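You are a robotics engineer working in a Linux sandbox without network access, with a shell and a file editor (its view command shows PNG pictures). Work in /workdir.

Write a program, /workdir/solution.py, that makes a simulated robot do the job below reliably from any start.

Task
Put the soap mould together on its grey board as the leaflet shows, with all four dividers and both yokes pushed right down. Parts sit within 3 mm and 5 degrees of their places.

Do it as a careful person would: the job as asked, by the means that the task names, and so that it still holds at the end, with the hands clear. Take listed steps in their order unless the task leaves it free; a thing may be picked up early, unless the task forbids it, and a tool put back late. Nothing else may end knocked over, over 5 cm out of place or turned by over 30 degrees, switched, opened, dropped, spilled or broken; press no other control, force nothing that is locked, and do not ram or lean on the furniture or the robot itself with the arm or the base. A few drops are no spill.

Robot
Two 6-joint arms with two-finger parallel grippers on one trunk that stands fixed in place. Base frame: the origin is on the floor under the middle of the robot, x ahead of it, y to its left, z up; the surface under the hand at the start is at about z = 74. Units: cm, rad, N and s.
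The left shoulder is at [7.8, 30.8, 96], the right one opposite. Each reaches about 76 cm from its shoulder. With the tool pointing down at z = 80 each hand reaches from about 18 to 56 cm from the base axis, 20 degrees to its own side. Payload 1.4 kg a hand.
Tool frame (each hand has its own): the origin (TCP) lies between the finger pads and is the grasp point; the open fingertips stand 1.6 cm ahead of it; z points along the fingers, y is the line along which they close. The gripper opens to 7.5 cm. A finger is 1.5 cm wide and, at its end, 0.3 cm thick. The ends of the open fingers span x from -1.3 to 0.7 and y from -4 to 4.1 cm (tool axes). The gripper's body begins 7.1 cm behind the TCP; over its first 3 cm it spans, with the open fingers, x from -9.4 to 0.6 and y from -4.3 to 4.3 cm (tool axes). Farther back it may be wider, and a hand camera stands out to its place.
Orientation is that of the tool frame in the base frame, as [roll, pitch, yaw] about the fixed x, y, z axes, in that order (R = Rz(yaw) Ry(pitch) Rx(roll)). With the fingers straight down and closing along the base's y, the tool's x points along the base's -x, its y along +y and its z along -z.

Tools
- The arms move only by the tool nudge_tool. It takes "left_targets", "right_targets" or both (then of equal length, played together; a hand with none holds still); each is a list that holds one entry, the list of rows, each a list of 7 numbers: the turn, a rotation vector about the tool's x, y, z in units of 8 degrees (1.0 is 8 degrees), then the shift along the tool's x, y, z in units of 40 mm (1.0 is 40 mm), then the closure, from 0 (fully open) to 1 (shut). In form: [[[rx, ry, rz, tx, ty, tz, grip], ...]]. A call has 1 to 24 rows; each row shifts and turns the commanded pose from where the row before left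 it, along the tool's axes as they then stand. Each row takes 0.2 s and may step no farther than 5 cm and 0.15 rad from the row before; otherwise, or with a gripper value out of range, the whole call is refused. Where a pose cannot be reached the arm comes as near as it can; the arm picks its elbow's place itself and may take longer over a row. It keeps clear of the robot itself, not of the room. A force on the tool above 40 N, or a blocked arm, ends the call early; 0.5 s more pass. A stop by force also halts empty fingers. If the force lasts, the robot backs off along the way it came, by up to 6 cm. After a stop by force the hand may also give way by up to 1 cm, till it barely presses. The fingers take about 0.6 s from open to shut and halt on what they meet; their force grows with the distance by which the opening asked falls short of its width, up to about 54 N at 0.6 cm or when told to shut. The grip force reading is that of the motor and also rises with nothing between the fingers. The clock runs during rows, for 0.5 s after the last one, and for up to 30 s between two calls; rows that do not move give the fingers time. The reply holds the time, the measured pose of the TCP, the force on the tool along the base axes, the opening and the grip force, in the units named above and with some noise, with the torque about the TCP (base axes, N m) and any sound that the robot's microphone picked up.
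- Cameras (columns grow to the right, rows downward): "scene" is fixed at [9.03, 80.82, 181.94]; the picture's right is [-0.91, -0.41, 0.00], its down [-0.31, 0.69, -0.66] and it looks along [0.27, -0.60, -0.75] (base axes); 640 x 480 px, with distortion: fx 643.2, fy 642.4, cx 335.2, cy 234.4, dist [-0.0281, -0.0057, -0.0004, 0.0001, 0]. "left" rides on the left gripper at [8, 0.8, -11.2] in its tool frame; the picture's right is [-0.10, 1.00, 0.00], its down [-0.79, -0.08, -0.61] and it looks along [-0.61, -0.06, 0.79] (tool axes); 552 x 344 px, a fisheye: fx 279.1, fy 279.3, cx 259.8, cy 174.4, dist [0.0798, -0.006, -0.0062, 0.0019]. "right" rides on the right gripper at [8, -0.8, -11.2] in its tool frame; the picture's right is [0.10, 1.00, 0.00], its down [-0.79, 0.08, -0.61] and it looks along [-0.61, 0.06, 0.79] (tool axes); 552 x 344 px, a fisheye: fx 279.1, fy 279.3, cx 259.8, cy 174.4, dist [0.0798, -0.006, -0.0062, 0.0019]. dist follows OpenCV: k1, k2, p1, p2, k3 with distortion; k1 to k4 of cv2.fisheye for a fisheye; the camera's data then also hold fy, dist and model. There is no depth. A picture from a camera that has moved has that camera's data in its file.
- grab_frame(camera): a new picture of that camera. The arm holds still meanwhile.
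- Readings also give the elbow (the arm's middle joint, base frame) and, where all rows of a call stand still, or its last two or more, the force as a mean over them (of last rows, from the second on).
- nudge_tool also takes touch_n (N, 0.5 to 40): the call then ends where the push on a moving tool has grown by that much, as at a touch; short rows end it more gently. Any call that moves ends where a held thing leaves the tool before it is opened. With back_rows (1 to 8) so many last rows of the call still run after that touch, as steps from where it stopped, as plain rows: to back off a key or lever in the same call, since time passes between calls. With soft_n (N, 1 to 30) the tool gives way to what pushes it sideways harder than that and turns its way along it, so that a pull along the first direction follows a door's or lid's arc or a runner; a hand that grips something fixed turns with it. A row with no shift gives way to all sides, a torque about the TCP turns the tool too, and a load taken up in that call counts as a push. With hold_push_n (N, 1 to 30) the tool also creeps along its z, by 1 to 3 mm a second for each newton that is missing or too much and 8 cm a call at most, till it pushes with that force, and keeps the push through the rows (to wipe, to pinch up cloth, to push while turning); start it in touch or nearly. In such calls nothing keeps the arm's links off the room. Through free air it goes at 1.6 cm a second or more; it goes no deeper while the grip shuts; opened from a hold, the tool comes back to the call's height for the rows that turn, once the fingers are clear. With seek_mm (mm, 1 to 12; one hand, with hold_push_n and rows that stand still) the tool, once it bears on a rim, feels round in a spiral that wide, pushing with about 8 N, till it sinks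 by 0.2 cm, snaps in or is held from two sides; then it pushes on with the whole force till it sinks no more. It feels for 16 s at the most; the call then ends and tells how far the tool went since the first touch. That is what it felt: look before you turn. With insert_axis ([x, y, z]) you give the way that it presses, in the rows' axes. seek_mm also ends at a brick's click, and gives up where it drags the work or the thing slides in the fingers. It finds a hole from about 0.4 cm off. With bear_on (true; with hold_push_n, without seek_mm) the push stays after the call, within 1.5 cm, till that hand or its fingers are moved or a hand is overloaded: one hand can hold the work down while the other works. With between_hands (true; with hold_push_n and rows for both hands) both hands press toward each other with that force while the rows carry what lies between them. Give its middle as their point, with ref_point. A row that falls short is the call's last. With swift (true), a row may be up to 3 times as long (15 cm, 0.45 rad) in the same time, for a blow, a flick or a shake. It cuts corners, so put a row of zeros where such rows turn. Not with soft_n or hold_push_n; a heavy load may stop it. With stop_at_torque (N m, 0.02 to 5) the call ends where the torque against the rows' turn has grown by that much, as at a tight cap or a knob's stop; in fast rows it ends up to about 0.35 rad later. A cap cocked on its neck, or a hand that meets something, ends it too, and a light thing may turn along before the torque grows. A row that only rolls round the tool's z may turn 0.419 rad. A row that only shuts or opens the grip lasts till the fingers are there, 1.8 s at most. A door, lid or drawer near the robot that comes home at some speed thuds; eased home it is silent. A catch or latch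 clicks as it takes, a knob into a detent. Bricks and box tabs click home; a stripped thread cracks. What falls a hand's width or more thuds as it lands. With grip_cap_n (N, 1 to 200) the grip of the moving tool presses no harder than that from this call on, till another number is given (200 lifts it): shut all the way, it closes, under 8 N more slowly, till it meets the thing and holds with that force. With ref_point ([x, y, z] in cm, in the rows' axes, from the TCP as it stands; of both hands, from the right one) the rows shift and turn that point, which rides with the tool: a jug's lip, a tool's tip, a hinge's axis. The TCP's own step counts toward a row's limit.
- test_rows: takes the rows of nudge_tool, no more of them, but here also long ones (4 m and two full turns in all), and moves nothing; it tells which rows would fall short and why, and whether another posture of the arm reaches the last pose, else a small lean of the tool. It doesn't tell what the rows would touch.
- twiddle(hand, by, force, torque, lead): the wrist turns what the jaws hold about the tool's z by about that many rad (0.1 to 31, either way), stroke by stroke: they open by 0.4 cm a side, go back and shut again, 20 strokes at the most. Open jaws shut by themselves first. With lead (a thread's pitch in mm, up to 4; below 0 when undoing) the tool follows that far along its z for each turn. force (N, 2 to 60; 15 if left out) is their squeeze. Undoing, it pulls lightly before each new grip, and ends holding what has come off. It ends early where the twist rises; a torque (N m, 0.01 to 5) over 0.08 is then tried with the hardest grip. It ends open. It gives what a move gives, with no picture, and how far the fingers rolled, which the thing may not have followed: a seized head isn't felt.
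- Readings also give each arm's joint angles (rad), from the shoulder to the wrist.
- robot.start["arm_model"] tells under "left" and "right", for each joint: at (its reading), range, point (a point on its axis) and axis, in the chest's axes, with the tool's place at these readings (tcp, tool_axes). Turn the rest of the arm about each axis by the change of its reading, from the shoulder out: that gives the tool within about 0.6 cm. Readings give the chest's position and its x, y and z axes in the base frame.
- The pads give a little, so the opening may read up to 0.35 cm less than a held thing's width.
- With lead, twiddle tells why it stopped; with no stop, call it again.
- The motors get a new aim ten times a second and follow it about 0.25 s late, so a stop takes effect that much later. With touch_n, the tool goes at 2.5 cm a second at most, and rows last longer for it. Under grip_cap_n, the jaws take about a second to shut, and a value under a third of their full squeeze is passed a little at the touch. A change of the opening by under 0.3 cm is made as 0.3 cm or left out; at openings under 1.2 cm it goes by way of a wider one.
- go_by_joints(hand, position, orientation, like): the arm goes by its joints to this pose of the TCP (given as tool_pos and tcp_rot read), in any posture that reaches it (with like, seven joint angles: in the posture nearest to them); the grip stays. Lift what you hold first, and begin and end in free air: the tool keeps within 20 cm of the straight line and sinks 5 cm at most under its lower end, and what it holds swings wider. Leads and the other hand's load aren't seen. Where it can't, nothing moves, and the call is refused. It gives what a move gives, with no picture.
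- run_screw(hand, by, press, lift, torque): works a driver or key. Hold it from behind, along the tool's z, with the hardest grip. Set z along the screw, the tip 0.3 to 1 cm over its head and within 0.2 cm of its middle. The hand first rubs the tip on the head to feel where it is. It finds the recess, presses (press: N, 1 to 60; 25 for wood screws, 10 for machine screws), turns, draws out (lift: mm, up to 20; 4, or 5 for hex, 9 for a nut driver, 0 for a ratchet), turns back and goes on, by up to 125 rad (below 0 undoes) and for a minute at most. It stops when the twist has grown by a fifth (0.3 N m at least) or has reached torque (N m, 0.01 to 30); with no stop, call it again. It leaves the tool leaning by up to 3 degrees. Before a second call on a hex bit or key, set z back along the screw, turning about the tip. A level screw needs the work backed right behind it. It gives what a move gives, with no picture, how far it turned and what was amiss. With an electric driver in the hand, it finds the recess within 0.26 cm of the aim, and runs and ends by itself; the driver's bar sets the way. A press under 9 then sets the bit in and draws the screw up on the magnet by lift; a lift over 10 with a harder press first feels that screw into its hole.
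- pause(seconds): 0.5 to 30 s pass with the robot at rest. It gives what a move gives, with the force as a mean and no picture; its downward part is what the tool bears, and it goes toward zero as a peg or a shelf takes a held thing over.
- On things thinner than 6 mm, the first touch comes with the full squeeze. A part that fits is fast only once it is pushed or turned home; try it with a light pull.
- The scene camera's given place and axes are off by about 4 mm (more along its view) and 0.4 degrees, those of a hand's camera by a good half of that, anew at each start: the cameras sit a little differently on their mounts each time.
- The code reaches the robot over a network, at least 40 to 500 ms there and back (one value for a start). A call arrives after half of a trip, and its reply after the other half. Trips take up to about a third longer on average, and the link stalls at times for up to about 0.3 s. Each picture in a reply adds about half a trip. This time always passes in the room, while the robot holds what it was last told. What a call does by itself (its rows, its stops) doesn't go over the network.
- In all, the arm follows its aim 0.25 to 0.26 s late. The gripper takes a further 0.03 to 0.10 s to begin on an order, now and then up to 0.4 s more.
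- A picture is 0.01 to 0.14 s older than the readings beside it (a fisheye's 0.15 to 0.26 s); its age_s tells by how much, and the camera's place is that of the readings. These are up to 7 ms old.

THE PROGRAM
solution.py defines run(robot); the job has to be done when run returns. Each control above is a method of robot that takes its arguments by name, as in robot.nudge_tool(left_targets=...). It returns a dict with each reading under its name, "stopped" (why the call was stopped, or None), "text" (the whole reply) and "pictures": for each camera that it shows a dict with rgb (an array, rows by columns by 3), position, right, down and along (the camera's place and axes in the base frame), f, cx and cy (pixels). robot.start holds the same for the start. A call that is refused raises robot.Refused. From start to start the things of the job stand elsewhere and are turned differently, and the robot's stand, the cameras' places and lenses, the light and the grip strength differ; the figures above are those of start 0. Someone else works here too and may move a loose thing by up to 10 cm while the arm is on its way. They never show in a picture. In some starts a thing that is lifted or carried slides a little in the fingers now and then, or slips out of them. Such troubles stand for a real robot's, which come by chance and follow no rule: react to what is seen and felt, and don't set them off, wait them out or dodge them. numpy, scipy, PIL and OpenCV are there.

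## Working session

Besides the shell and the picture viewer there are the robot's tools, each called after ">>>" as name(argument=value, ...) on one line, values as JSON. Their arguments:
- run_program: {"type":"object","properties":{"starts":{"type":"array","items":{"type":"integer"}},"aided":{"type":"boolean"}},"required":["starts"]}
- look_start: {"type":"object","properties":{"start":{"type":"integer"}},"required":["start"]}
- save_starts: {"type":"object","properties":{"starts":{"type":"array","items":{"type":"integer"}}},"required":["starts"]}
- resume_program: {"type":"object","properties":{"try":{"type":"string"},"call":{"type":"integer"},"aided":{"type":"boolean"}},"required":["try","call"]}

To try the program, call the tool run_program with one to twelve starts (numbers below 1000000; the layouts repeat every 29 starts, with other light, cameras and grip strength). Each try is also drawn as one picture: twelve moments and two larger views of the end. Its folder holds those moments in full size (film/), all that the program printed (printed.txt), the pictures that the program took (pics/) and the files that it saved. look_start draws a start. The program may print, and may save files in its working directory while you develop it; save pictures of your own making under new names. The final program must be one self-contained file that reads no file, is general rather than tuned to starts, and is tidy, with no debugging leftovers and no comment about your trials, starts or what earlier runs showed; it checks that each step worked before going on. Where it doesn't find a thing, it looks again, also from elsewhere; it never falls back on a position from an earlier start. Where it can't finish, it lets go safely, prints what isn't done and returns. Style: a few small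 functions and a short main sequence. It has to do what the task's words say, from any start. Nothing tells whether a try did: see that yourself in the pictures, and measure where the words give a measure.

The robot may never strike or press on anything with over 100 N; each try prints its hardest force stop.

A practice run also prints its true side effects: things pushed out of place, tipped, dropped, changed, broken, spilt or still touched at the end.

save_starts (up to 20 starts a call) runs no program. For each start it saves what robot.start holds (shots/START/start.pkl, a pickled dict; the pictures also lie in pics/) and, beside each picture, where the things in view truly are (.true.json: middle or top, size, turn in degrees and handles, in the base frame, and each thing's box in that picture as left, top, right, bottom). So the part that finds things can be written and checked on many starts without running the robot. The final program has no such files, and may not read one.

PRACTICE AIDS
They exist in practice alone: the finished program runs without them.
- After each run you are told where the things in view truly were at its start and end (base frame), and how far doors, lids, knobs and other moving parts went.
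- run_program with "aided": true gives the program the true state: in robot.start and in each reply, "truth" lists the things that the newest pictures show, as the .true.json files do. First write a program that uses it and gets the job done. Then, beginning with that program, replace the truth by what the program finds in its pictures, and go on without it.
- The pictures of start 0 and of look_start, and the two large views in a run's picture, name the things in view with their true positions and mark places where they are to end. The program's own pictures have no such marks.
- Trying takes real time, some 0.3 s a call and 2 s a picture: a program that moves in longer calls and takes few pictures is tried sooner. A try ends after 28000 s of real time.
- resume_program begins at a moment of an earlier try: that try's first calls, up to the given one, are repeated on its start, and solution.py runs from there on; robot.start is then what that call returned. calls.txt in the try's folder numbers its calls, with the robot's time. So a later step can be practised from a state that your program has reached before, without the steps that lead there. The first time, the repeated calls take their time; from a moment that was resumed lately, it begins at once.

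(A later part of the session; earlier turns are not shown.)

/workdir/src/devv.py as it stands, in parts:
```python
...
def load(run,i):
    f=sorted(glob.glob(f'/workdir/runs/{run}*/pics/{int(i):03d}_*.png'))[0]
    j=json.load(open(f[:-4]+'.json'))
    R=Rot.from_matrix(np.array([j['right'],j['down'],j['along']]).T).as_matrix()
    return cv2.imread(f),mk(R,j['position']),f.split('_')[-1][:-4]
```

```bash
cd /workdir && cat m/d_arm.py m/e_search.py
```

```text
# ---------------------------------------------------------------- an arm

FLEX = spread(.08, .2)
LAG = np.array([.3, .9, .6, .55, .52, .5]) * DEG  # how far friction keeps each moving joint behind its aim
DROOP = np.array([0, .17, 0, 0, 0, 0]) * DEG


class Arm:
    """Moves one arm, and maps its joint readings to where its tool truly is."""

    def __init__(self, robot, name, stand):
        self.robot, self.name, self.stand, self.belief = robot, name, stand, stand.belief
        self.shoulder = shift(*np.add(SHOULDERS[name], robot.start['chest position']))
        self.offsets = self.belief.add(np.full(6, 3 * DEG))
        self.sag = self.belief.add(np.array([.9, .3]) * DEG)
        self.footing = self.belief.add(spread(1, 1.2))
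        self.mounting = self.belief.add(spread(.2, .25))
        self.flex = self.belief.add(FLEX)
        self.read(robot.start)
        self.mount = inv(self.shoulder @ forward(self.q)) @ camera_pose(robot.start['pictures'][name])
        self.aim, self.q_seen, self.gap, self.load = self.q, self.q, WIDE, None

    def root(self, x):
        return self.stand.pose(x) @ self.shoulder @ twist(x[..., self.footing])

    def errors(self, q, x):
        levers = FOREARM * np.sin(q[..., 1] + q[..., 2] - ELBOW_BEND), UPPER_ARM * np.sin(q[..., 1])
        sag = x[..., self.sag] * np.stack([sum(levers) / 40 - 1, levers[0] / 20 - 1], -1)
        return x[..., self.offsets] + sag @ np.eye(2, 6, 1)

    def tool(self, q=None, x=None):
        q, x = self.q if q is None else q, self.belief.x if x is None else x
        return self.root(x) @ forward(q + self.errors(q, x)) @ twist(x[..., self.flex])

    def camera(self, q, x):
        return self.tool(q, x) @ self.mount @ twist(x[..., self.mounting])

    def joints(self, tool):
        """The readings at which the tool truly has this pose."""
        x = self.belief.x
        true = backward(inv(self.root(x)) @ tool @ inv(twist(x[self.flex])))
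        return true - self.errors(true - self.errors(true, x), x)

    def read(self, reply):
        tool = shift(*reply[self.name + '_tool_pos'])
        tool[:3, :3] = Rotation.from_euler('xyz', reply[self.name + '_tcp_rot']).as_matrix()
        self.q, self.opening = backward(inv(self.shoulder) @ tool), reply[self.name + '_gripper_width']

    def play(self, aims, **options):
        """Commands these joint angles, one a row."""
        for first in range(0, len(aims), 24):
            batch = np.vstack([self.aim, aims[first:first + 24]])
            steps = untwist(inv(forward(batch[:-1])) @ forward(batch[1:]))
            rows = np.c_[steps[:, 3:] / (8 * DEG), steps[:, :3] / 4, np.full(len(steps), 1 - self.gap / WIDE)]
            reply = self.robot.nudge_tool(**{self.name + '_targets': [rows.tolist()]}, **options)
            self.aim = batch[-1]
            self.read(reply)
            if reply['stopped'] or 'out of reach' in reply['text']:
                self.resume()
                raise Trouble(f'the {self.name} arm was stopped')

    def resume(self):
        """After a stop the commanded pose is unknown; an absolute move to where the tool is makes it known."""
        self.aim, tool = self.q, self.shoulder @ forward(self.q)
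        self.read(self.robot.go_by_joints(hand=self.name, position=tool[:3, 3].tolist(),
                                          orientation=Rotation.from_matrix(tool[:3, :3]).as_euler('xyz').tolist()))

    def follow(self, path, pace=3., **options):
        """Runs through these joint readings at this many cm a row, leading each joint by its lag."""
        aims, start = [self.aim], self.q
        for goal in path:
            lead = LAG * np.clip((goal - start) / (.1 * DEG), -1, 1) + DROOP
            aims.append(start + lead)
            aims.extend(stride(start + lead, goal + lead, pace))
            start = goal
        self.play(np.array(aims[1:]), **options)

    def set_gap(self, gap):
        self.gap = gap
        self.play(self.aim[None])

    def picture(self):
        self.read(self.robot.pause(seconds=.5))
        return Picture(self.robot.grab_frame(camera=self.name)['pictures'][self.name], self)

    def relax(self, q):
        """What a picture told about the arm's flex holds less the farther the arm has moved since."""
        self.belief.fade(self.flex, FLEX, np.exp(-length(q - self.q_seen) / .5 - .002))
        self.q_seen = q


def stride(start, goal, pace):
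    """Joint angles from start (left out) to goal, at most this many cm (or 2 degrees for each cm) apart."""
    fine = forward(np.linspace(start, goal, 9))
    steps = untwist(inv(fine[:-1]) @ fine[1:])
    count = np.ceil(8 * max(length(steps[:, :3]).max(), length(steps[:, 3:]).max() / (2 * DEG), 1e-6) / pace)
    return np.linspace(start, goal, int(count) + 1)[1:]


# ---------------------------------------------------------------- finding things

CELL = .25
TALLEST = 18.5  # of what stands on the table, the leaflet aside
CORNER = np.array([-66, -40])
GRID = np.stack(np.meshgrid(np.arange(-66, 66.1, CELL), np.arange(-40, 40.1, CELL), [0]), -1)[:, :, 0]


def rectangle(half_length, half_width, columns, rows):
    return np.array(list(product(np.linspace(-half_length, half_length, columns),
                                 np.linspace(-half_width, half_width, rows), [0])))


def mean_at(layer, cells, yaw, points):
    """The mean of a top-view layer over a pattern of points, turned by yaw and set on each of these cells."""
    return sample(layer, cells[:, None] + put(about(Z, yaw), points)[:, :2] / CELL).mean(1)


def best_poses(likely, rate, step, count):
    """The best-rated flat poses on the likely cells of the grid, a few cm apart."""
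    cells, yaws, found = np.argwhere(likely)[:30000, ::-1], np.arange(0, 180, step) * DEG, []
    scores = np.array([rate(cells, yaw) for yaw in yaws]) if len(cells) else np.zeros((0, 0))
    spots = cells * CELL + CORNER
    while scores.size and len(found) < count and scores.max() > 0:
        i, j = np.unravel_index(scores.argmax(), scores.shape)
        found.append(flat(*spots[j], yaws[i]))
        along, across = abs(put(inv(found[-1]), np.c_[spots, 0 * spots[:, 0]])[:, :2].T)
        scores[:, (along < 7) & (across < 1.5)] = 0
    return found


def spot_board(picture):
    """Where this picture, from its present pose, puts the board: a white plate in a grey frame. None if nowhere."""
    ahead = flat(*picture.pose[:2, 3], np.arctan2(*picture.pose[1::-1, Z]) - 90 * DEG, 2) @ shift(0, 25, 0)
    white, grey, green = [picture.at(picture.colours[c], put(ahead, GRID)) for c in (WHITE, GREY, TABLE)]
    plate, rim = rectangle(8.5, 5.5, 9, 7), rectangle(14, 8, 15, 9)
    rim = rim[(abs(rim[:, X]) > 9.5) | (abs(rim[:, Y]) > 6.5)]

    def rate(cells, yaw):
        return mean_at(white - grey - green, cells, yaw, plate) + mean_at(grey - white - green, cells, yaw, rim) - .6

    found = best_poses((cv2.blur(white, (25, 25)) > .3) & (GRID[..., :2] % 1 == 0).all(-1), rate, 4, 1)
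    return ahead @ found[0] @ shift(0, 0, -2) if found else None


def top_view(pictures, z, layer):
    """The mean of a layer over the pictures that show each grid point at this height."""
    total, count = 0, .3
    for picture in pictures:
        spots = put(inv(picture.pose), GRID[::4, ::4] + (0, 0, z))
        coarse = np.dstack([picture.pixels(spots), np.clip(3 - length(spots) / 20, 0, 1)]).astype(np.float32)
        fine = sample(coarse, GRID[..., :2] - CORNER)
        uv, weight = fine[..., :2], cv2.erode(sample(picture.clear, fine[..., :2]), None)[..., None] * fine[..., 2:]
        total, count = total + weight * np.atleast_3d(layer(picture, uv)), count + weight
    return total / count


def edge_tensor(picture, uv):
    view = sample(picture.rgb, uv)
    gx, gy = cv2.Scharr(view, -1, 1, 0) / 16, cv2.Scharr(view, -1, 0, 1) / 16
    xx, yy, xy = (gx * gx).sum(-1), (gy * gy).sum(-1), (gx * gy).sum(-1)
    return np.stack([xx, yy, xy], -1) / (xx + yy + 40**2)[..., None]


def spot_parts(pictures, shape, floor, taken):
    """Rated poses at which the pictures agree on an upright part's colour and on the edges of its top."""
    def colour(picture, uv):
        return sample(picture.colours[shape.colour] - picture.colours[TABLE], uv)

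    top = floor + shape.height
    body = sum(top_view(pictures, top - down, colour) for down in (.2, .4 * shape.height))[..., 0] / 2
    edges = top_view(pictures, top, edge_tensor)
    half, width = shape.half_length, shape.half_width
    patterns = rectangle(half - .3, width / 2, 15, 2), rectangle(half, width + 1.2, 9, 2), rectangle(half + 1, .1, 2, 2)

    def rate(cells, yaw):
        c, s = np.cos(yaw), np.sin(yaw)
        rims = mean_at(edges, cells, yaw, rectangle(half - .5, width, 15, 2)) @ (s * s, c * c, -2 * s * c)
        ends = mean_at(edges, cells, yaw, rectangle(half, width / 2, 2, 2)) @ (c * c, s * s, 2 * s * c)
        inside, flanks, tips = [mean_at(body, cells, yaw, points) for points in patterns]
        return inside - .3 * flanks - .15 * tips + rims + .4 * ends - .85

    likely = (body > .1) & (body > cv2.blur(body, (33, 33)) + .1) & ~taken
    return [shift(0, 0, floor) @ pose for pose in best_poses(likely, rate, 2, 3)]


def groove_side(pictures, part):
    """Above zero if the pictures show the part's grooves on its +y face, below zero if on the other."""
    shape, evidence = part.shape, 0
    middle, step, depth = (9.78, 1.15, .6) if shape is SIDE else (0, .8, .4)
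    for picture, x, side in product(pictures, {middle, -middle}, (1, -1)):
        eye = (inv(part.pose()) @ picture.pose)[:3, 3]
        spots = [(shape.half_width - depth / 2, 0)] + [(shape.half_width, z) for z in (.7, 1.5) if side * eye[Y] > 5]
        points = put(part.pose(), np.array([[(x + k * step, side * y, shape.height - z) for k in (-1, 0, 1)]
                                            for y, z in spots]))
        shade = np.log(picture.at(picture.rgb, points) + 5)
        contrast = np.minimum(length(shade[:, 1] - shade[:, 0]), length(shade[:, 1] - shade[:, 2]))
        weight = picture.at(picture.clear, points).min(1) * (20 / length(eye - (x, 0, shape.height)))**2
        evidence += side * np.minimum(contrast, .5) @ weight
    return evidence


def spot_leaflet(pictures):
    """The pose of the leaflet's foot, a long edge with table before it (-y) and paper behind; None if not seen."""
    paper = top_view(pictures, 0, lambda p, uv: sample(p.colours[WHITE] - p.colours[TABLE], uv))[..., 0]
    line = rectangle(20, 0, 21, 1)

    def rate(cells, yaw):
        yaw -= np.pi * (yaw > np.pi / 2)
        return mean_at(paper, cells, yaw, line + (0, .6, 0)) - mean_at(paper, cells, yaw, line - (0, .6, 0)) - .7

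    found = best_poses((abs(GRID[..., X]) < 15) & (abs(GRID[..., Y] - 17) < 7) & (GRID[..., X] % 1 == 0), rate, 1, 1)
    return found[0] @ about(Z, np.pi * (found[0][X, X] < 0)) if found else None


def footprints(things, margin, cells):
    covered = np.zeros(cells.shape[:2], bool)
    for thing in things:
        covered |= (abs(put(inv(thing.pose()), cells)[..., :2]) < thing.shape.bounds[:2, 1] + margin).all(-1)
    return covered


def carve(pictures, things):
    """For each square cm, how high something other than these things may stand there."""
    cells = GRID[::4, ::4]
    heights = np.full(cells.shape[:2], TALLEST)
    for picture in pictures:
        table = cv2.erode(picture.colours[TABLE], None)
        for z in 14, 11, 8, 5, 2.5, 0:
            heights[(picture.at(table, cells + (0, 0, z)) > .7) & (heights > z)] = z
    bare = ndimage.binary_opening(heights == 0, np.ones((3, 3)))
    rows, columns = np.nonzero(bare)
    heights[np.cumsum(bare, 0) == 0] = 0
    heights[footprints(things, 2.5, cells)] = 0
    heights[footprints([t for t in things if t.shape in (LONG, CROSS)], (-2.5, 2.5), cells)] = 2
    leaflet = spot_leaflet(pictures)
    if leaflet is not None:
        along, behind = np.moveaxis(put(inv(leaflet), cells)[..., :2], -1, 0)
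        heights = np.where((abs(along) < 22) & (behind > -.5), np.minimum(3.5 * behind + 1, 30), heights)
    heights[rows.max() + 2:] = heights[:, columns.max() + 2:] = heights[:, :columns.min()] = 99
    return heights
```

```bash
cd /workdir && cat m/f_world.py m/g_plan.py m/h_survey.py tmp/x1.py tmp/devlog.py tmp/lib.py tmp/fake.py tmp/t7.py
```

```text
# ---------------------------------------------------------------- the table as the robot knows it

TABLE_HEIGHT = 74
BEAM = np.array([(-15, 14.5), (-45, 45), (80, 92)])
PARKED_HAND = np.array([(-10, 10), (-6, 6), (-30, 2)])
FIELD_X, FIELD_Y, FIELD_Z = np.arange(-66, 67), np.arange(-40, 41), np.arange(46)


def box_distance(points, box):
    outside = abs(points - box.mean(1)) - (box[:, 1] - box[:, 0]) / 2
    return length(np.maximum(outside, 0)) + np.minimum(outside.max(-1), 0)


class World:
    def __init__(self, robot):
        self.belief = Belief()
        self.stand = Thing(self.belief, None, shift(0, 0, -TABLE_HEIGHT), spread((3, 3, .3), (.01, .01, 5)))
        self.arms = [Arm(robot, name, self.stand) for name in SHOULDERS]
        self.board = [Thing(self.belief, shape, np.eye(4), FIXED) for shape in (BOARD, PLATE)]
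        self.parts = []
        self.set_heights(np.full((len(FIELD_Y), len(FIELD_X)), TALLEST))

    def set_heights(self, heights):
        """Takes the heights of all that isn't part of the job, and keeps the distance to it."""
        solid = FIELD_Z < heights.T[..., None]
        self.heights = heights
        self.field = ndimage.distance_transform_edt(~solid) - ndimage.distance_transform_edt(solid) - .5

    def distance(self, points, arm, ignore=()):
        """From each point to the nearest thing other than this arm and its load."""
        corner = FIELD_X[0], FIELD_Y[0], 0
        room = ndimage.map_coordinates(self.field, (points - corner).T, order=1, mode='nearest')
        boxes = [(self.stand.pose(), BEAM)] + [(a.tool(), PARKED_HAND) for a in self.arms if a is not arm]
        for pose, box in boxes:
            room = np.minimum(room, box_distance(put(inv(pose), points), box))
        low = points[:, Z] < 12
        boxes = [(np.eye(4), box) for thing in self.board for box in thing.shape.boxes]
        boxes += [(p.pose(), p.shape.bounds) for p in self.parts if not p.holder and p not in ignore]
        near = [box_distance(put(inv(pose), points[low]), box) for pose, box in boxes]
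        room[low] = np.min(near + [room[low], points[low, Z]], 0)
        return room

    def learn(self, picture, reach=12, trust=1., start=None):
        """Corrects the arm's model and the poses of all things in view. Tells whether the picture fitted."""
        things, belief, arm = self.board + self.parts, self.belief, picture.arm

        def poses_for(x):
            eye = inv(arm.camera(picture.q, x))
            return np.array([eye @ t.pose(x) for t in things])

        arm.relax(picture.q)
        known = inv(belief.P)
        x, H, due, match = fit(picture, [t.shape for t in things], poses_for, belief.x if start is None else start,
                               (belief.x, known), range(len(things)), reach)
        for thing, count, share in zip(things, due, match):
            thing.shown, thing.match = count, share
        fitted = due @ match > max(40, .35 * due.sum())
        if fitted:
            belief.x, belief.P = x, inv(known + trust * (H - known))
        picture.pose = arm.camera(picture.q, belief.x)
        return fitted

    def find_board(self, picture, first):
        """Ties an arm to the board by a picture that shows it. The first one sets the world's axes."""
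        arm, start, origin = picture.arm, self.belief.x.copy(), self.stand.origin
        picture.pose = arm.camera(picture.q, start)
        board = spot_board(picture)
        if board is None:
            return False
        away = board[:3, 3] - self.stand.pose()[:3, 3] if first else np.eye(3)[Y]
        board = board @ about(Z, np.pi * (board[:2, Y] @ away[:2] < 0))
        if first:
            self.stand.origin = inv(board) @ origin
        else:
            root = arm.root(start)
            start[arm.footing] = untwist(twist(start[arm.footing]) @ inv(root) @ inv(board) @ root)
        if self.learn(picture, 30, .003, start):
            return True
        self.stand.origin = origin
        return False


# ---------------------------------------------------------------- planning motions

def hand_balls(gap, step):
    """The hand as balls (x, y, z, radius) in the tool's axes, with their safety margins."""
    balls = []
    for z in np.arange(1.6, -6, -2 * step):
        x0, thick = [np.interp(-z, -FINGER[:, 0], FINGER[:, i]) for i in (1, 2)]
        balls += [(x, side * (gap / 2 + thick), z, .1) for side in (-1, 1)
                  for x in np.linspace(x0, .6, 2 + int((.6 - x0) / step / (1 if z > -2 else 2)))]
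    balls += [(x, y, -8, 1.8) for x in (-8.5, -4.4, -.3) for y in (-3.5, 0, 3.5)]
    balls += [(8.3, 0, -11.6, 2.5), (4, 0, -12, 1.5), (-4.4, 0, -12, 4), (-4.4, 0, -16.6, 3.8)]
    return np.array(balls)


WRIST_BALLS = np.array([(3.5, 0, 0, 3.8), (6.5, 0, 0, 3.8), (0, 0, WRIST, 4.5)])


def load_balls(shape, pose):
    xs = np.linspace(-1, 1, int(shape.half_length) + 2) * shape.half_length
    corners = np.array(list(product(xs, [0], (.6, shape.height - .6))))
    return np.c_[put(pose, corners), np.full(len(corners), .8)]


def clearance(world, arm, q, balls, ignore=()):
    """The room that the hand has at each of these joint readings; -9 where it cannot be there."""
    room, fine = np.full(q.shape[:-1], -9.), slack(q) > 0
    if fine.any():
        q, x = q[fine], world.belief.x
        wrist = arm.root(x) @ wrist_pose(q + arm.errors(q, x))
        centres = np.hstack([put(arm.tool(q), balls[:, :3]), put(wrist, WRIST_BALLS[:, :3])])
        distance = world.distance(centres.reshape(-1, 3), arm, ignore).reshape(len(q), -1)
        room[fine] = (distance - np.r_[balls[:, 3], WRIST_BALLS[:, 3]]).min(1)
    return room


def route(world, arm, start, goal, balls):
    """Joint readings that lead from start to goal through two turning points, with as much room as can be found."""
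    ends, random = np.array([start, goal]), np.random.default_rng(0)
    tools, outward = forward(ends), np.c_[np.cos(ends[:, 0]), np.sin(ends[:, 0])]
    fractions = np.linspace(0, 1, 9)[1:, None, None, None]

    def rate(choices):
        """A choice moves each end inward and upward, and some way toward the other end."""
        inward, up, toward = np.moveaxis(choices, -1, 0)
        vias = backward(shift(-inward * outward[:, 0], -inward * outward[:, 1], up) @ tools)
        vias += toward[..., None] * np.array([vias[:, 1], vias[:, 0]]).swapaxes(0, 1) - toward[..., None] * vias
        points = np.concatenate([np.tile(start, (len(vias), 1, 1)), vias, np.tile(goal, (len(vias), 1, 1))], 1)
        legs = np.diff(points, axis=1)
        middle = points[:, 1] + np.linspace(0, 1, 17)[:, None, None] * legs[:, 1]
        samples = np.vstack([(points[:, :3:2] + fractions * legs[:, ::2]).swapaxes(1, 2).reshape(16, -1, 6), middle])
        room = clearance(world, arm, samples, balls)
        return np.exp(-room / .7).sum(0) + .3 * length(legs).sum(1), room.min(0), points[:, 1:]

    best = np.array([(0, 0, .3)] * 2)
    cost, room, path = [v[0] for v in rate(best[None])]
    for scale in (1, .6, .35) if room < 2.5 else ():
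        choices = best + scale * random.normal((2, 3, -.1), (5, 4, .15), (40, 2, 3))
        choices[..., 2] = np.clip(choices[..., 2], 0, .5)
        costs, rooms, paths = rate(choices)
        if costs.min() < cost:
            cost, room, path, best = [v[costs.argmin()] for v in (costs, rooms, paths, choices)]
    return path, room


def travel(world, arm, goal):
    balls = hand_balls(arm.gap, 1.5)
    if arm.load:
        balls = np.vstack([balls, load_balls(arm.load.shape, arm.load.own_pose())])
    path, room = route(world, arm, arm.q, goal, balls)
    if room < min(0, clearance(world, arm, np.array([arm.q, goal]), balls).min()) - .3:
        raise Trouble(f'no free way for the {arm.name} arm')
    arm.follow(path, 2.5 if arm.load else 4)


def viewpoint(world, arm, target, distance, turn=0.):
    """Joint readings from which the camera sees the target beyond the fingers, or None."""
    farther, lean, aside = np.array(list(product((1, 1.15, 1.3, 1.5), range(-20, 51, 5), range(-60, 61, 20)))).T
    way = target - arm.root(world.belief.x)[:3, 3]
    sight = about(Y, -20 * DEG)
    tools = (shift(*target) @ about(Z, np.arctan2(way[Y], way[X]) + turn + aside * DEG) @ about(Y, -lean * DEG) @ sight
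             @ shift(0, 0, distance * farther) @ inv(sight) @ DOWN @ shift(*-arm.mount[:3, 3]))
    q = arm.joints(tools)
    cost = abs(lean) / 20 + 4 * farther + abs(aside) / 40
    cost[(slack(q) < .05) | (clearance(world, arm, q, hand_balls(WIDE, 1.5)) < .7)] = np.inf
    return q[cost.argmin()] if np.isfinite(cost.min()) else None


def park(world, arm):
    """Takes the arm out of the other one's way."""
    goal = backward(shift(20, 0, 5) @ DOWN)
    goal[0] = 15 * DEG * np.sign(SHOULDERS[arm.name][Y]) * (arm.name == 'left')
    if length(arm.q - goal) > .2:
        travel(world, arm, goal)


# ---------------------------------------------------------------- the survey

SURVEY = [(0, 0, 0), (10, -13, 30), (32, -14, 0), (33, 2, -30), (26, 12, 30), (4, 11, -20),
          (-12, -12, -30), (-32, -13, 0), (-38, 3, 30), (-28, 14, 0), (-18, 4, -40)]


def look(world, arm, target, distance=30, turn=0.):
    """A picture of the target, or None where this arm can't get one."""
    q = viewpoint(world, arm, np.array(target, float), distance, turn)
    if q is not None:
        for other in world.arms:
            if other is not arm:
                park(world, other)
        travel(world, arm, q)
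        return arm.picture()


def find_board(world, arm):
    """Looks from where the hand is, then round the table in front of the robot."""
    if world.find_board(arm.picture(), True):
        return
    for x, y in product((40, 52, 30), (-10, -35, 10)):
        picture = look(world, arm, (x, y, 0), 36)
        if picture and world.find_board(picture, True):
            return
    raise Trouble('the board was not found')


def nearest_arm(world, point):
    return min(world.arms, key=lambda arm: length(arm.root(world.belief.x)[:2, 3] - point[:2]))


def survey(world):
    right, left = world.arms
    find_board(world, right)
    pictures = []
    for arm in right, left:
        spots = [spot for spot in SURVEY if nearest_arm(world, np.array(spot)) is arm]
        if arm is left and spots:
            for turn in 0, -40, 40:
                picture = look(world, arm, (-3, 0, 0), 32, turn * DEG)
                if picture and world.find_board(picture, False):
                    pictures.append(picture)
                    break
        for x, y, turn in spots:
            picture = look(world, arm, (x, y, 2), 30, turn * DEG)
            if picture:
                world.learn(picture, 20, .01)
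                pictures.append(picture)
    return pictures


def standing(shape):
    return spread((.5, .5, .1), (2, .5, 3)) if shape in (LONG, CROSS) else STANDING


def find_parts(world, pictures):
    """Adds the parts that are still missing, as far as these pictures show them."""
    new = []
    for shape, seats in SEATS.items():
        missing = len(seats) - sum(part.shape is shape for part in world.parts)
        if missing:
            taken = footprints(world.parts, 1, GRID)
            for pose in spot_parts(pictures, shape, RACK_FLOOR * (shape in (LONG, CROSS)), taken)[:missing]:
                new.append(Thing(world.belief, shape, pose, standing(shape)))
                world.parts.append(new[-1])
    for reach, trust in (6, .03), (3, 1):
        due, found = np.ones(len(new)), np.zeros(len(new))
        for picture in pictures:
            world.learn(picture, reach, trust)
            due, found = due + [p.shown for p in new], found + [p.shown * p.match for p in new]
        for part in new:
            part.gs = groove_side(pictures, part) if part.shape in GROOVED else 0
            if part.shape in GROOVED and groove_side(pictures, part) < 0:
                part.reset(part.pose() @ about(Z, np.pi), STANDING / 2)
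    for part, share in zip(new, found / due):
        part.share = share
        if share < .4:
            world.parts.remove(part)


def run(robot):
    world = World(robot)
    pictures = survey(world)
    print(len(pictures))
    a = world.arms[1]
    print(a.q, a.aim)
    a.resume()
    a.play(a.aim[None]); print(a.q, a.aim)


class _Log:
    def __init__(s, robot):
        s.robot, s.start, s.log, s.Refused = robot, robot.start, [], robot.Refused
    def __getattr__(s, name):
        def call(**k):
            r = getattr(s.robot, name)(**k)
            s.log.append((name, k, {a: ({c: {d: e for d, e in p.items() if d != 'rgb'} for c, p in b.items()} if a == 'pictures' else b) for a, b in r.items()}))
            return r
        return call


_run = run


def run(robot):
    import pickle, traceback, time
    np.set_printoptions(precision=2, suppress=True, linewidth=170)
    log = _Log(robot); t = time.process_time()
    try:
        _run(log)
    except Exception:
        traceback.print_exc()
    print('calls', len(log.log), 'pictures', sum(c[0] == 'grab_frame' for c in log.log), 'cpu', round(time.process_time() - t))
    pickle.dump((robot.start, log.log), open('log.pkl', 'wb'))
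import glob,pickle,sys,time,json
for f in sorted(glob.glob('/workdir/m/[a-y]_*.py')): exec(compile(open(f).read(),f,'exec'))
np.set_printoptions(precision=2,suppress=True,linewidth=190)
TRUTH=pickle.load(open('/workdir/tmp/truth.pkl','rb'))
def true_board(s):
    L=[t for t in TRUTH[s%29] if t['name']=='long divider'][0]
    return flat(*L['centre'][:2],L['yaw']*DEG,74)@flat(-6.5,21.4,-90*DEG)
def draw(pic,things,sc=2,poses=None):
    o=cv2.resize(np.clip(255*(pic.rgb[...,::-1]/255.)**.7,0,255).astype(np.uint8),None,fx=sc,fy=sc,interpolation=cv2.INTER_CUBIC)
    scene=[(t.shape,inv(pic.pose)@t.pose()) for t in things] if poses is None else poses
    e=Edges(pic,scene,range(len(scene))); off,w=e.find(pic,2)
    for u,c,ww,f in zip((e.uv+.5)*sc-.5,e.crisp,w,off): cv2.circle(o,tuple(u.round().astype(int)),0,(0,255,0) if ww>0 and abs(f)<.8 else (0,0,255) if c else (255,0,255),-1)
    return o
def mont(ims,cols,f='/workdir/tmp/a.png'):
    ims=list(ims)
    while len(ims)%cols: ims.append(ims[0]*0)
    cv2.imwrite(f,np.vstack([np.hstack(ims[i:i+cols]) for i in range(0,len(ims),cols)]))
def shots_of(run):
    d=glob.glob(f'/workdir/runs/{run}')[0]; st,L=pickle.load(open(d+'/log.pkl','rb')); fs=[f for f in sorted(glob.glob(d+'/pics/*.png'),key=lambda f:int(f.split('/')[-1].split('_')[0])) if '/000_' not in f]
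    out=[]; last=st
    for n,k,r in L:
        if n=='grab_frame':
            f=fs[len(out)]; r['pictures'][k['camera']]['rgb']=cv2.imread(f)[...,::-1].copy(); out.append((k['camera'],last,r,f))
        elif 'right_tool_pos' in r: last=r
    return st,out,L
def replay_survey(run,n=99):
    st,S,L=shots_of(run)
    class R: start=st
    w=World(R); P=[]; seen=set()
    for h,last,r,f in S[:n]:
        a=[a for a in w.arms if a.name==h][0]; a.read(last); p=Picture(r['pictures'][h],a); p.shot=r['pictures'][h]
        if h not in seen:
            ok=w.find_board(p,not seen); seen.add(h)
        else: ok=w.learn(p,20,.01)
        p.ok=ok; p.stat=[(int(t.shown),round(float(t.match),2)) for t in w.board]; P.append(p)
    return w,P
KIND={'mould side':(SIDE,180),'mould end':(END,90),'yoke':(YOKE,90),'long divider':(LONG,0),'cross divider':(CROSS,90)}
def true_parts(s,truth=None):
    B=inv(true_board(s)); return [(KIND[t['name']][0],B@flat(*t['centre'][:2],(t['yaw']+KIND[t['name']][1])*DEG,t['foot_top_z'][0])) for t in truth or TRUTH[s%29] if t['name'] in KIND]
class Fake:
    """ideal robot that shows its start picture"""
    Refused=Exception
    def __init__(s,n):
        s.start=pickle.load(open(f'/workdir/shots/{n}/start.pkl','rb')); s.T={}; s.r=dict(s.start); s.rows=0
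        for h in SHOULDERS:
            T=shift(*s.start[h+'_tool_pos']); T[:3,:3]=Rotation.from_euler('xyz',s.start[h+'_tcp_rot']).as_matrix(); s.T[h]=T
    def nudge_tool(s,**k):
        for h in SHOULDERS:
            for r in k.get(h+'_targets',[[]])[0]:
                v=np.r_[np.array(r[3:6])*4,np.array(r[:3])*8*DEG]; assert length(v[:3])<=5 and length(v[3:])<=.15,v
                s.T[h]=s.T[h]@twist(v); s.rows+=1; s.r[h+'_gripper_width']=7.5*(1-r[6])
            s.r[h+'_tool_pos']=s.T[h][:3,3]; s.r[h+'_tcp_rot']=Rotation.from_matrix(s.T[h][:3,:3]).as_euler('xyz')
        return s.r
    def pause(s,**k): return s.r
    def grab_frame(s,camera): return s.start
exec(open('/workdir/tmp/lib.py').read())
ims=[]
for s in map(int,sys.argv[2:]):
    w,P=replay_survey(f'01[0-2]_start{s}')
    for p in P: w.learn(p,6,.03)
    tp=true_parts(s); t=time.time(); find_parts(w,P); o=[]
    for p in w.parts:
        T=p.pose(); m=np.pi*(2 if p.shape in GROOVED else 1)
        e=min((length(T[:2,3]-U[:2,3]),abs((heading(T)-heading(U)+m/2)%m-m/2)/DEG) for kk,U in tp if kk is p.shape)
        o.append('%s %.2f[%.1f,%.0f]'%(p.shape.name[0],p.share,*e)+(' g%.1f'%p.gs if p.gs else ''))
    H=carve(P,w.board+w.parts); w.set_heights(H); L=spot_leaflet(P)
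    print(s,len(w.parts),'|'.join(o),None if L is None else (L[:2,3],round(heading(L)/DEG)),round(time.time()-t,1))
    im=cv2.applyColorMap(np.clip(H*8,0,255).astype(np.uint8),cv2.COLORMAP_JET); im=cv2.resize(im,GRID.shape[1::-1],interpolation=cv2.INTER_NEAREST); im[footprints(w.parts+w.board[1:],0,GRID)]=255
    ims.append(im[::-1].copy())
    for p in P: del p.shot
    for a in w.arms: a.robot=None
    pickle.dump((w.belief.x,w.belief.P,w.stand.origin,H,[(p.shape.name,p.pose()) for p in w.parts]),open(f'/workdir/tmp/world{s}.pkl','wb'))
mont(ims,3,f'/workdir/tmp/{sys.argv[1]}.png')
```

View /workdir/start0/pics/000_scene.png

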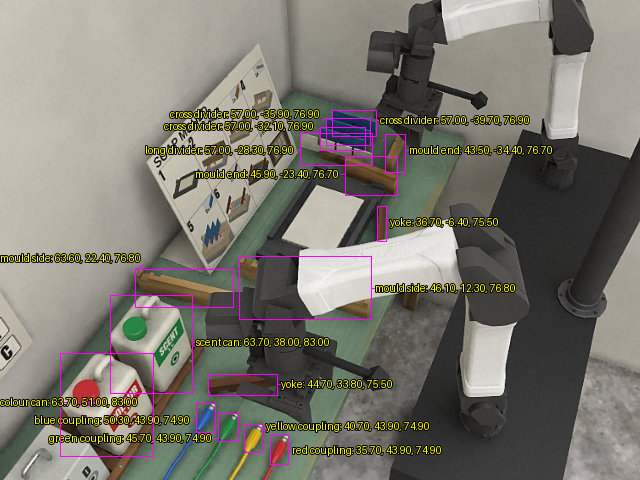

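```bash
cd /workdir && ls runs tmp src; cat runs/010_start0/calls.txt | head -20; ls runs/010_start0 runs/010_start0/pics; python3 -c "
import pickle
T=pickle.load(open('tmp/truth.pkl','rb'))
for t in T[0]: print({k:v for k,v in t.items() if k!='box'})
"
```

```text
runs:
002_start1
004_start1
005_start11
006_start11
007_start11
008_start11
009_start11
010_start0
010_start11
010_start13
010_start15
010_start18
010_start2
010_start23
010_start24
010_start25
010_start26
010_start28
010_start6

src:
ba.py
devv.py
ex1.py
ex2.py
ex3.py
kin0.py

tmp:
a.png
b.png
ba.pkl
devlog.py
dry.py
fake.py
lib.py
log.pkl
mont.py
t1.py
t2.py
t3.py
t4.py
t5.py
t6.py
t7.py
t8.py
t9.py
truth.pkl
world0.pkl
world11.pkl
world13.pkl
world15.pkl
world18.pkl
world2.pkl
world23.pkl
world24.pkl
world25.pkl
world26.pkl
world28.pkl
world6.pkl
x1.py
1 1.2 s pause
2 1.5 s grab_frame
3 4.4 s nudge_tool
4 7.1 s nudge_tool
5 8.5 s pause
6 8.8 s grab_frame
7 12.0 s nudge_tool
8 13.2 s pause
9 13.6 s grab_frame
10 17.3 s nudge_tool
11 18.7 s pause
12 19.0 s grab_frame
13 22.0 s nudge_tool
14 23.3 s pause
15 23.6 s grab_frame
16 27.3 s nudge_tool
17 28.7 s pause
18 29.0 s grab_frame
19 32.6 s nudge_tool
20 33.9 s pause
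runs/010_start0:
calls.txt
film
film.png
log.pkl
pics
printed.txt
solution.py

runs/010_start0/pics:
000_left.json
000_left.png
000_right.json
000_right.png
000_scene.json
000_scene.png
002_right.json
002_right.png
007_right.json
007_right.png
011_right.json
011_right.png
015_right.json
015_right.png
018_right.json
018_right.png
022_right.json
022_right.png
026_right.json
026_right.png
031_left.json
031_left.png
035_left.json
035_left.png
039_left.json
039_left.png
043_left.json
043_left.png
046_left.json
046_left.png
050_left.json
050_left.png
{'name': 'mould side', 'centre': [46.1, 12.3, 76.8], 'size': [28.0, 1.6, 5.5], 'yaw': 2.0, 'tilt': 0, 'foot_top_z': [74.0, 79.5]}
{'name': 'mould end', 'centre': [45.9, -23.4, 76.7], 'size': [1.4, 13.1, 5.5], 'yaw': 84.0, 'tilt': 0, 'foot_top_z': [74.0, 79.5]}
{'name': 'yoke', 'centre': [44.7, 33.8, 75.5], 'size': [1.6, 18.4, 3.0], 'yaw': -57.0, 'tilt': 0, 'foot_top_z': [74.0, 77.0]}
{'name': 'mould side', 'centre': [63.6, 22.4, 76.8], 'size': [28.0, 1.6, 5.5], 'yaw': 8.0, 'tilt': 0, 'foot_top_z': [74.0, 79.5]}
{'name': 'mould end', 'centre': [43.5, -34.4, 76.7], 'size': [1.4, 13.1, 5.5], 'yaw': -176.0, 'tilt': 0, 'foot_top_z': [74.0, 79.5]}
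{'name': 'yoke', 'centre': [36.7, -6.4, 75.5], 'size': [1.6, 18.4, 3.0], 'yaw': 19.0, 'tilt': 0, 'foot_top_z': [74.0, 77.0]}
{'name': 'long divider', 'centre': [57.0, -28.3, 76.9], 'size': [18.8, 0.4, 4.5], 'yaw': 0.0, 'tilt': 0, 'foot_top_z': [74.6, 79.1]}
{'name': 'cross divider', 'centre': [57.0, -32.1, 76.9], 'size': [0.4, 11.9, 4.5], 'yaw': -90.0, 'tilt': 0, 'foot_top_z': [74.6, 79.1]}
{'name': 'cross divider', 'centre': [57.0, -35.9, 76.9], 'size': [0.4, 11.9, 4.5], 'yaw': -90.0, 'tilt': 0, 'foot_top_z': [74.6, 79.1]}
{'name': 'cross divider', 'centre': [57.0, -39.7, 76.9], 'size': [0.4, 11.9, 4.5], 'yaw': -90.0, 'tilt': 0, 'foot_top_z': [74.6, 79.1]}
{'name': 'red coupling', 'centre': [35.7, 43.9, 74.9], 'size': [1.8, 1.8, 5.3], 'yaw': 180.0, 'tilt': 90, 'foot_top_z': [73.8, 75.9]}
{'name': 'yellow coupling', 'centre': [40.7, 43.9, 74.9], 'size': [1.8, 1.8, 5.3], 'yaw': 180.0, 'tilt': 90, 'foot_top_z': [73.8, 75.9]}
{'name': 'green coupling', 'centre': [45.7, 43.9, 74.9], 'size': [1.8, 1.8, 5.3], 'yaw': 180.0, 'tilt': 90, 'foot_top_z': [73.8, 75.9]}
{'name': 'blue coupling', 'centre': [50.3, 43.9, 74.9], 'size': [1.8, 1.8, 5.3], 'yaw': -180.0, 'tilt': 90, 'foot_top_z': [73.8, 75.9]}
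{'name': 'scent can', 'centre': [63.7, 38.0, 83.0], 'size': [10.4, 8.5, 18.1], 'yaw': -90.0, 'tilt': 0, 'foot_top_z': [74.0, 92.1]}
{'name': 'colour can', 'centre': [63.7, 51.0, 83.0], 'size': [10.4, 8.5, 18.1], 'yaw': -90.0, 'tilt': 0, 'foot_top_z': [74.0, 92.1]}
```

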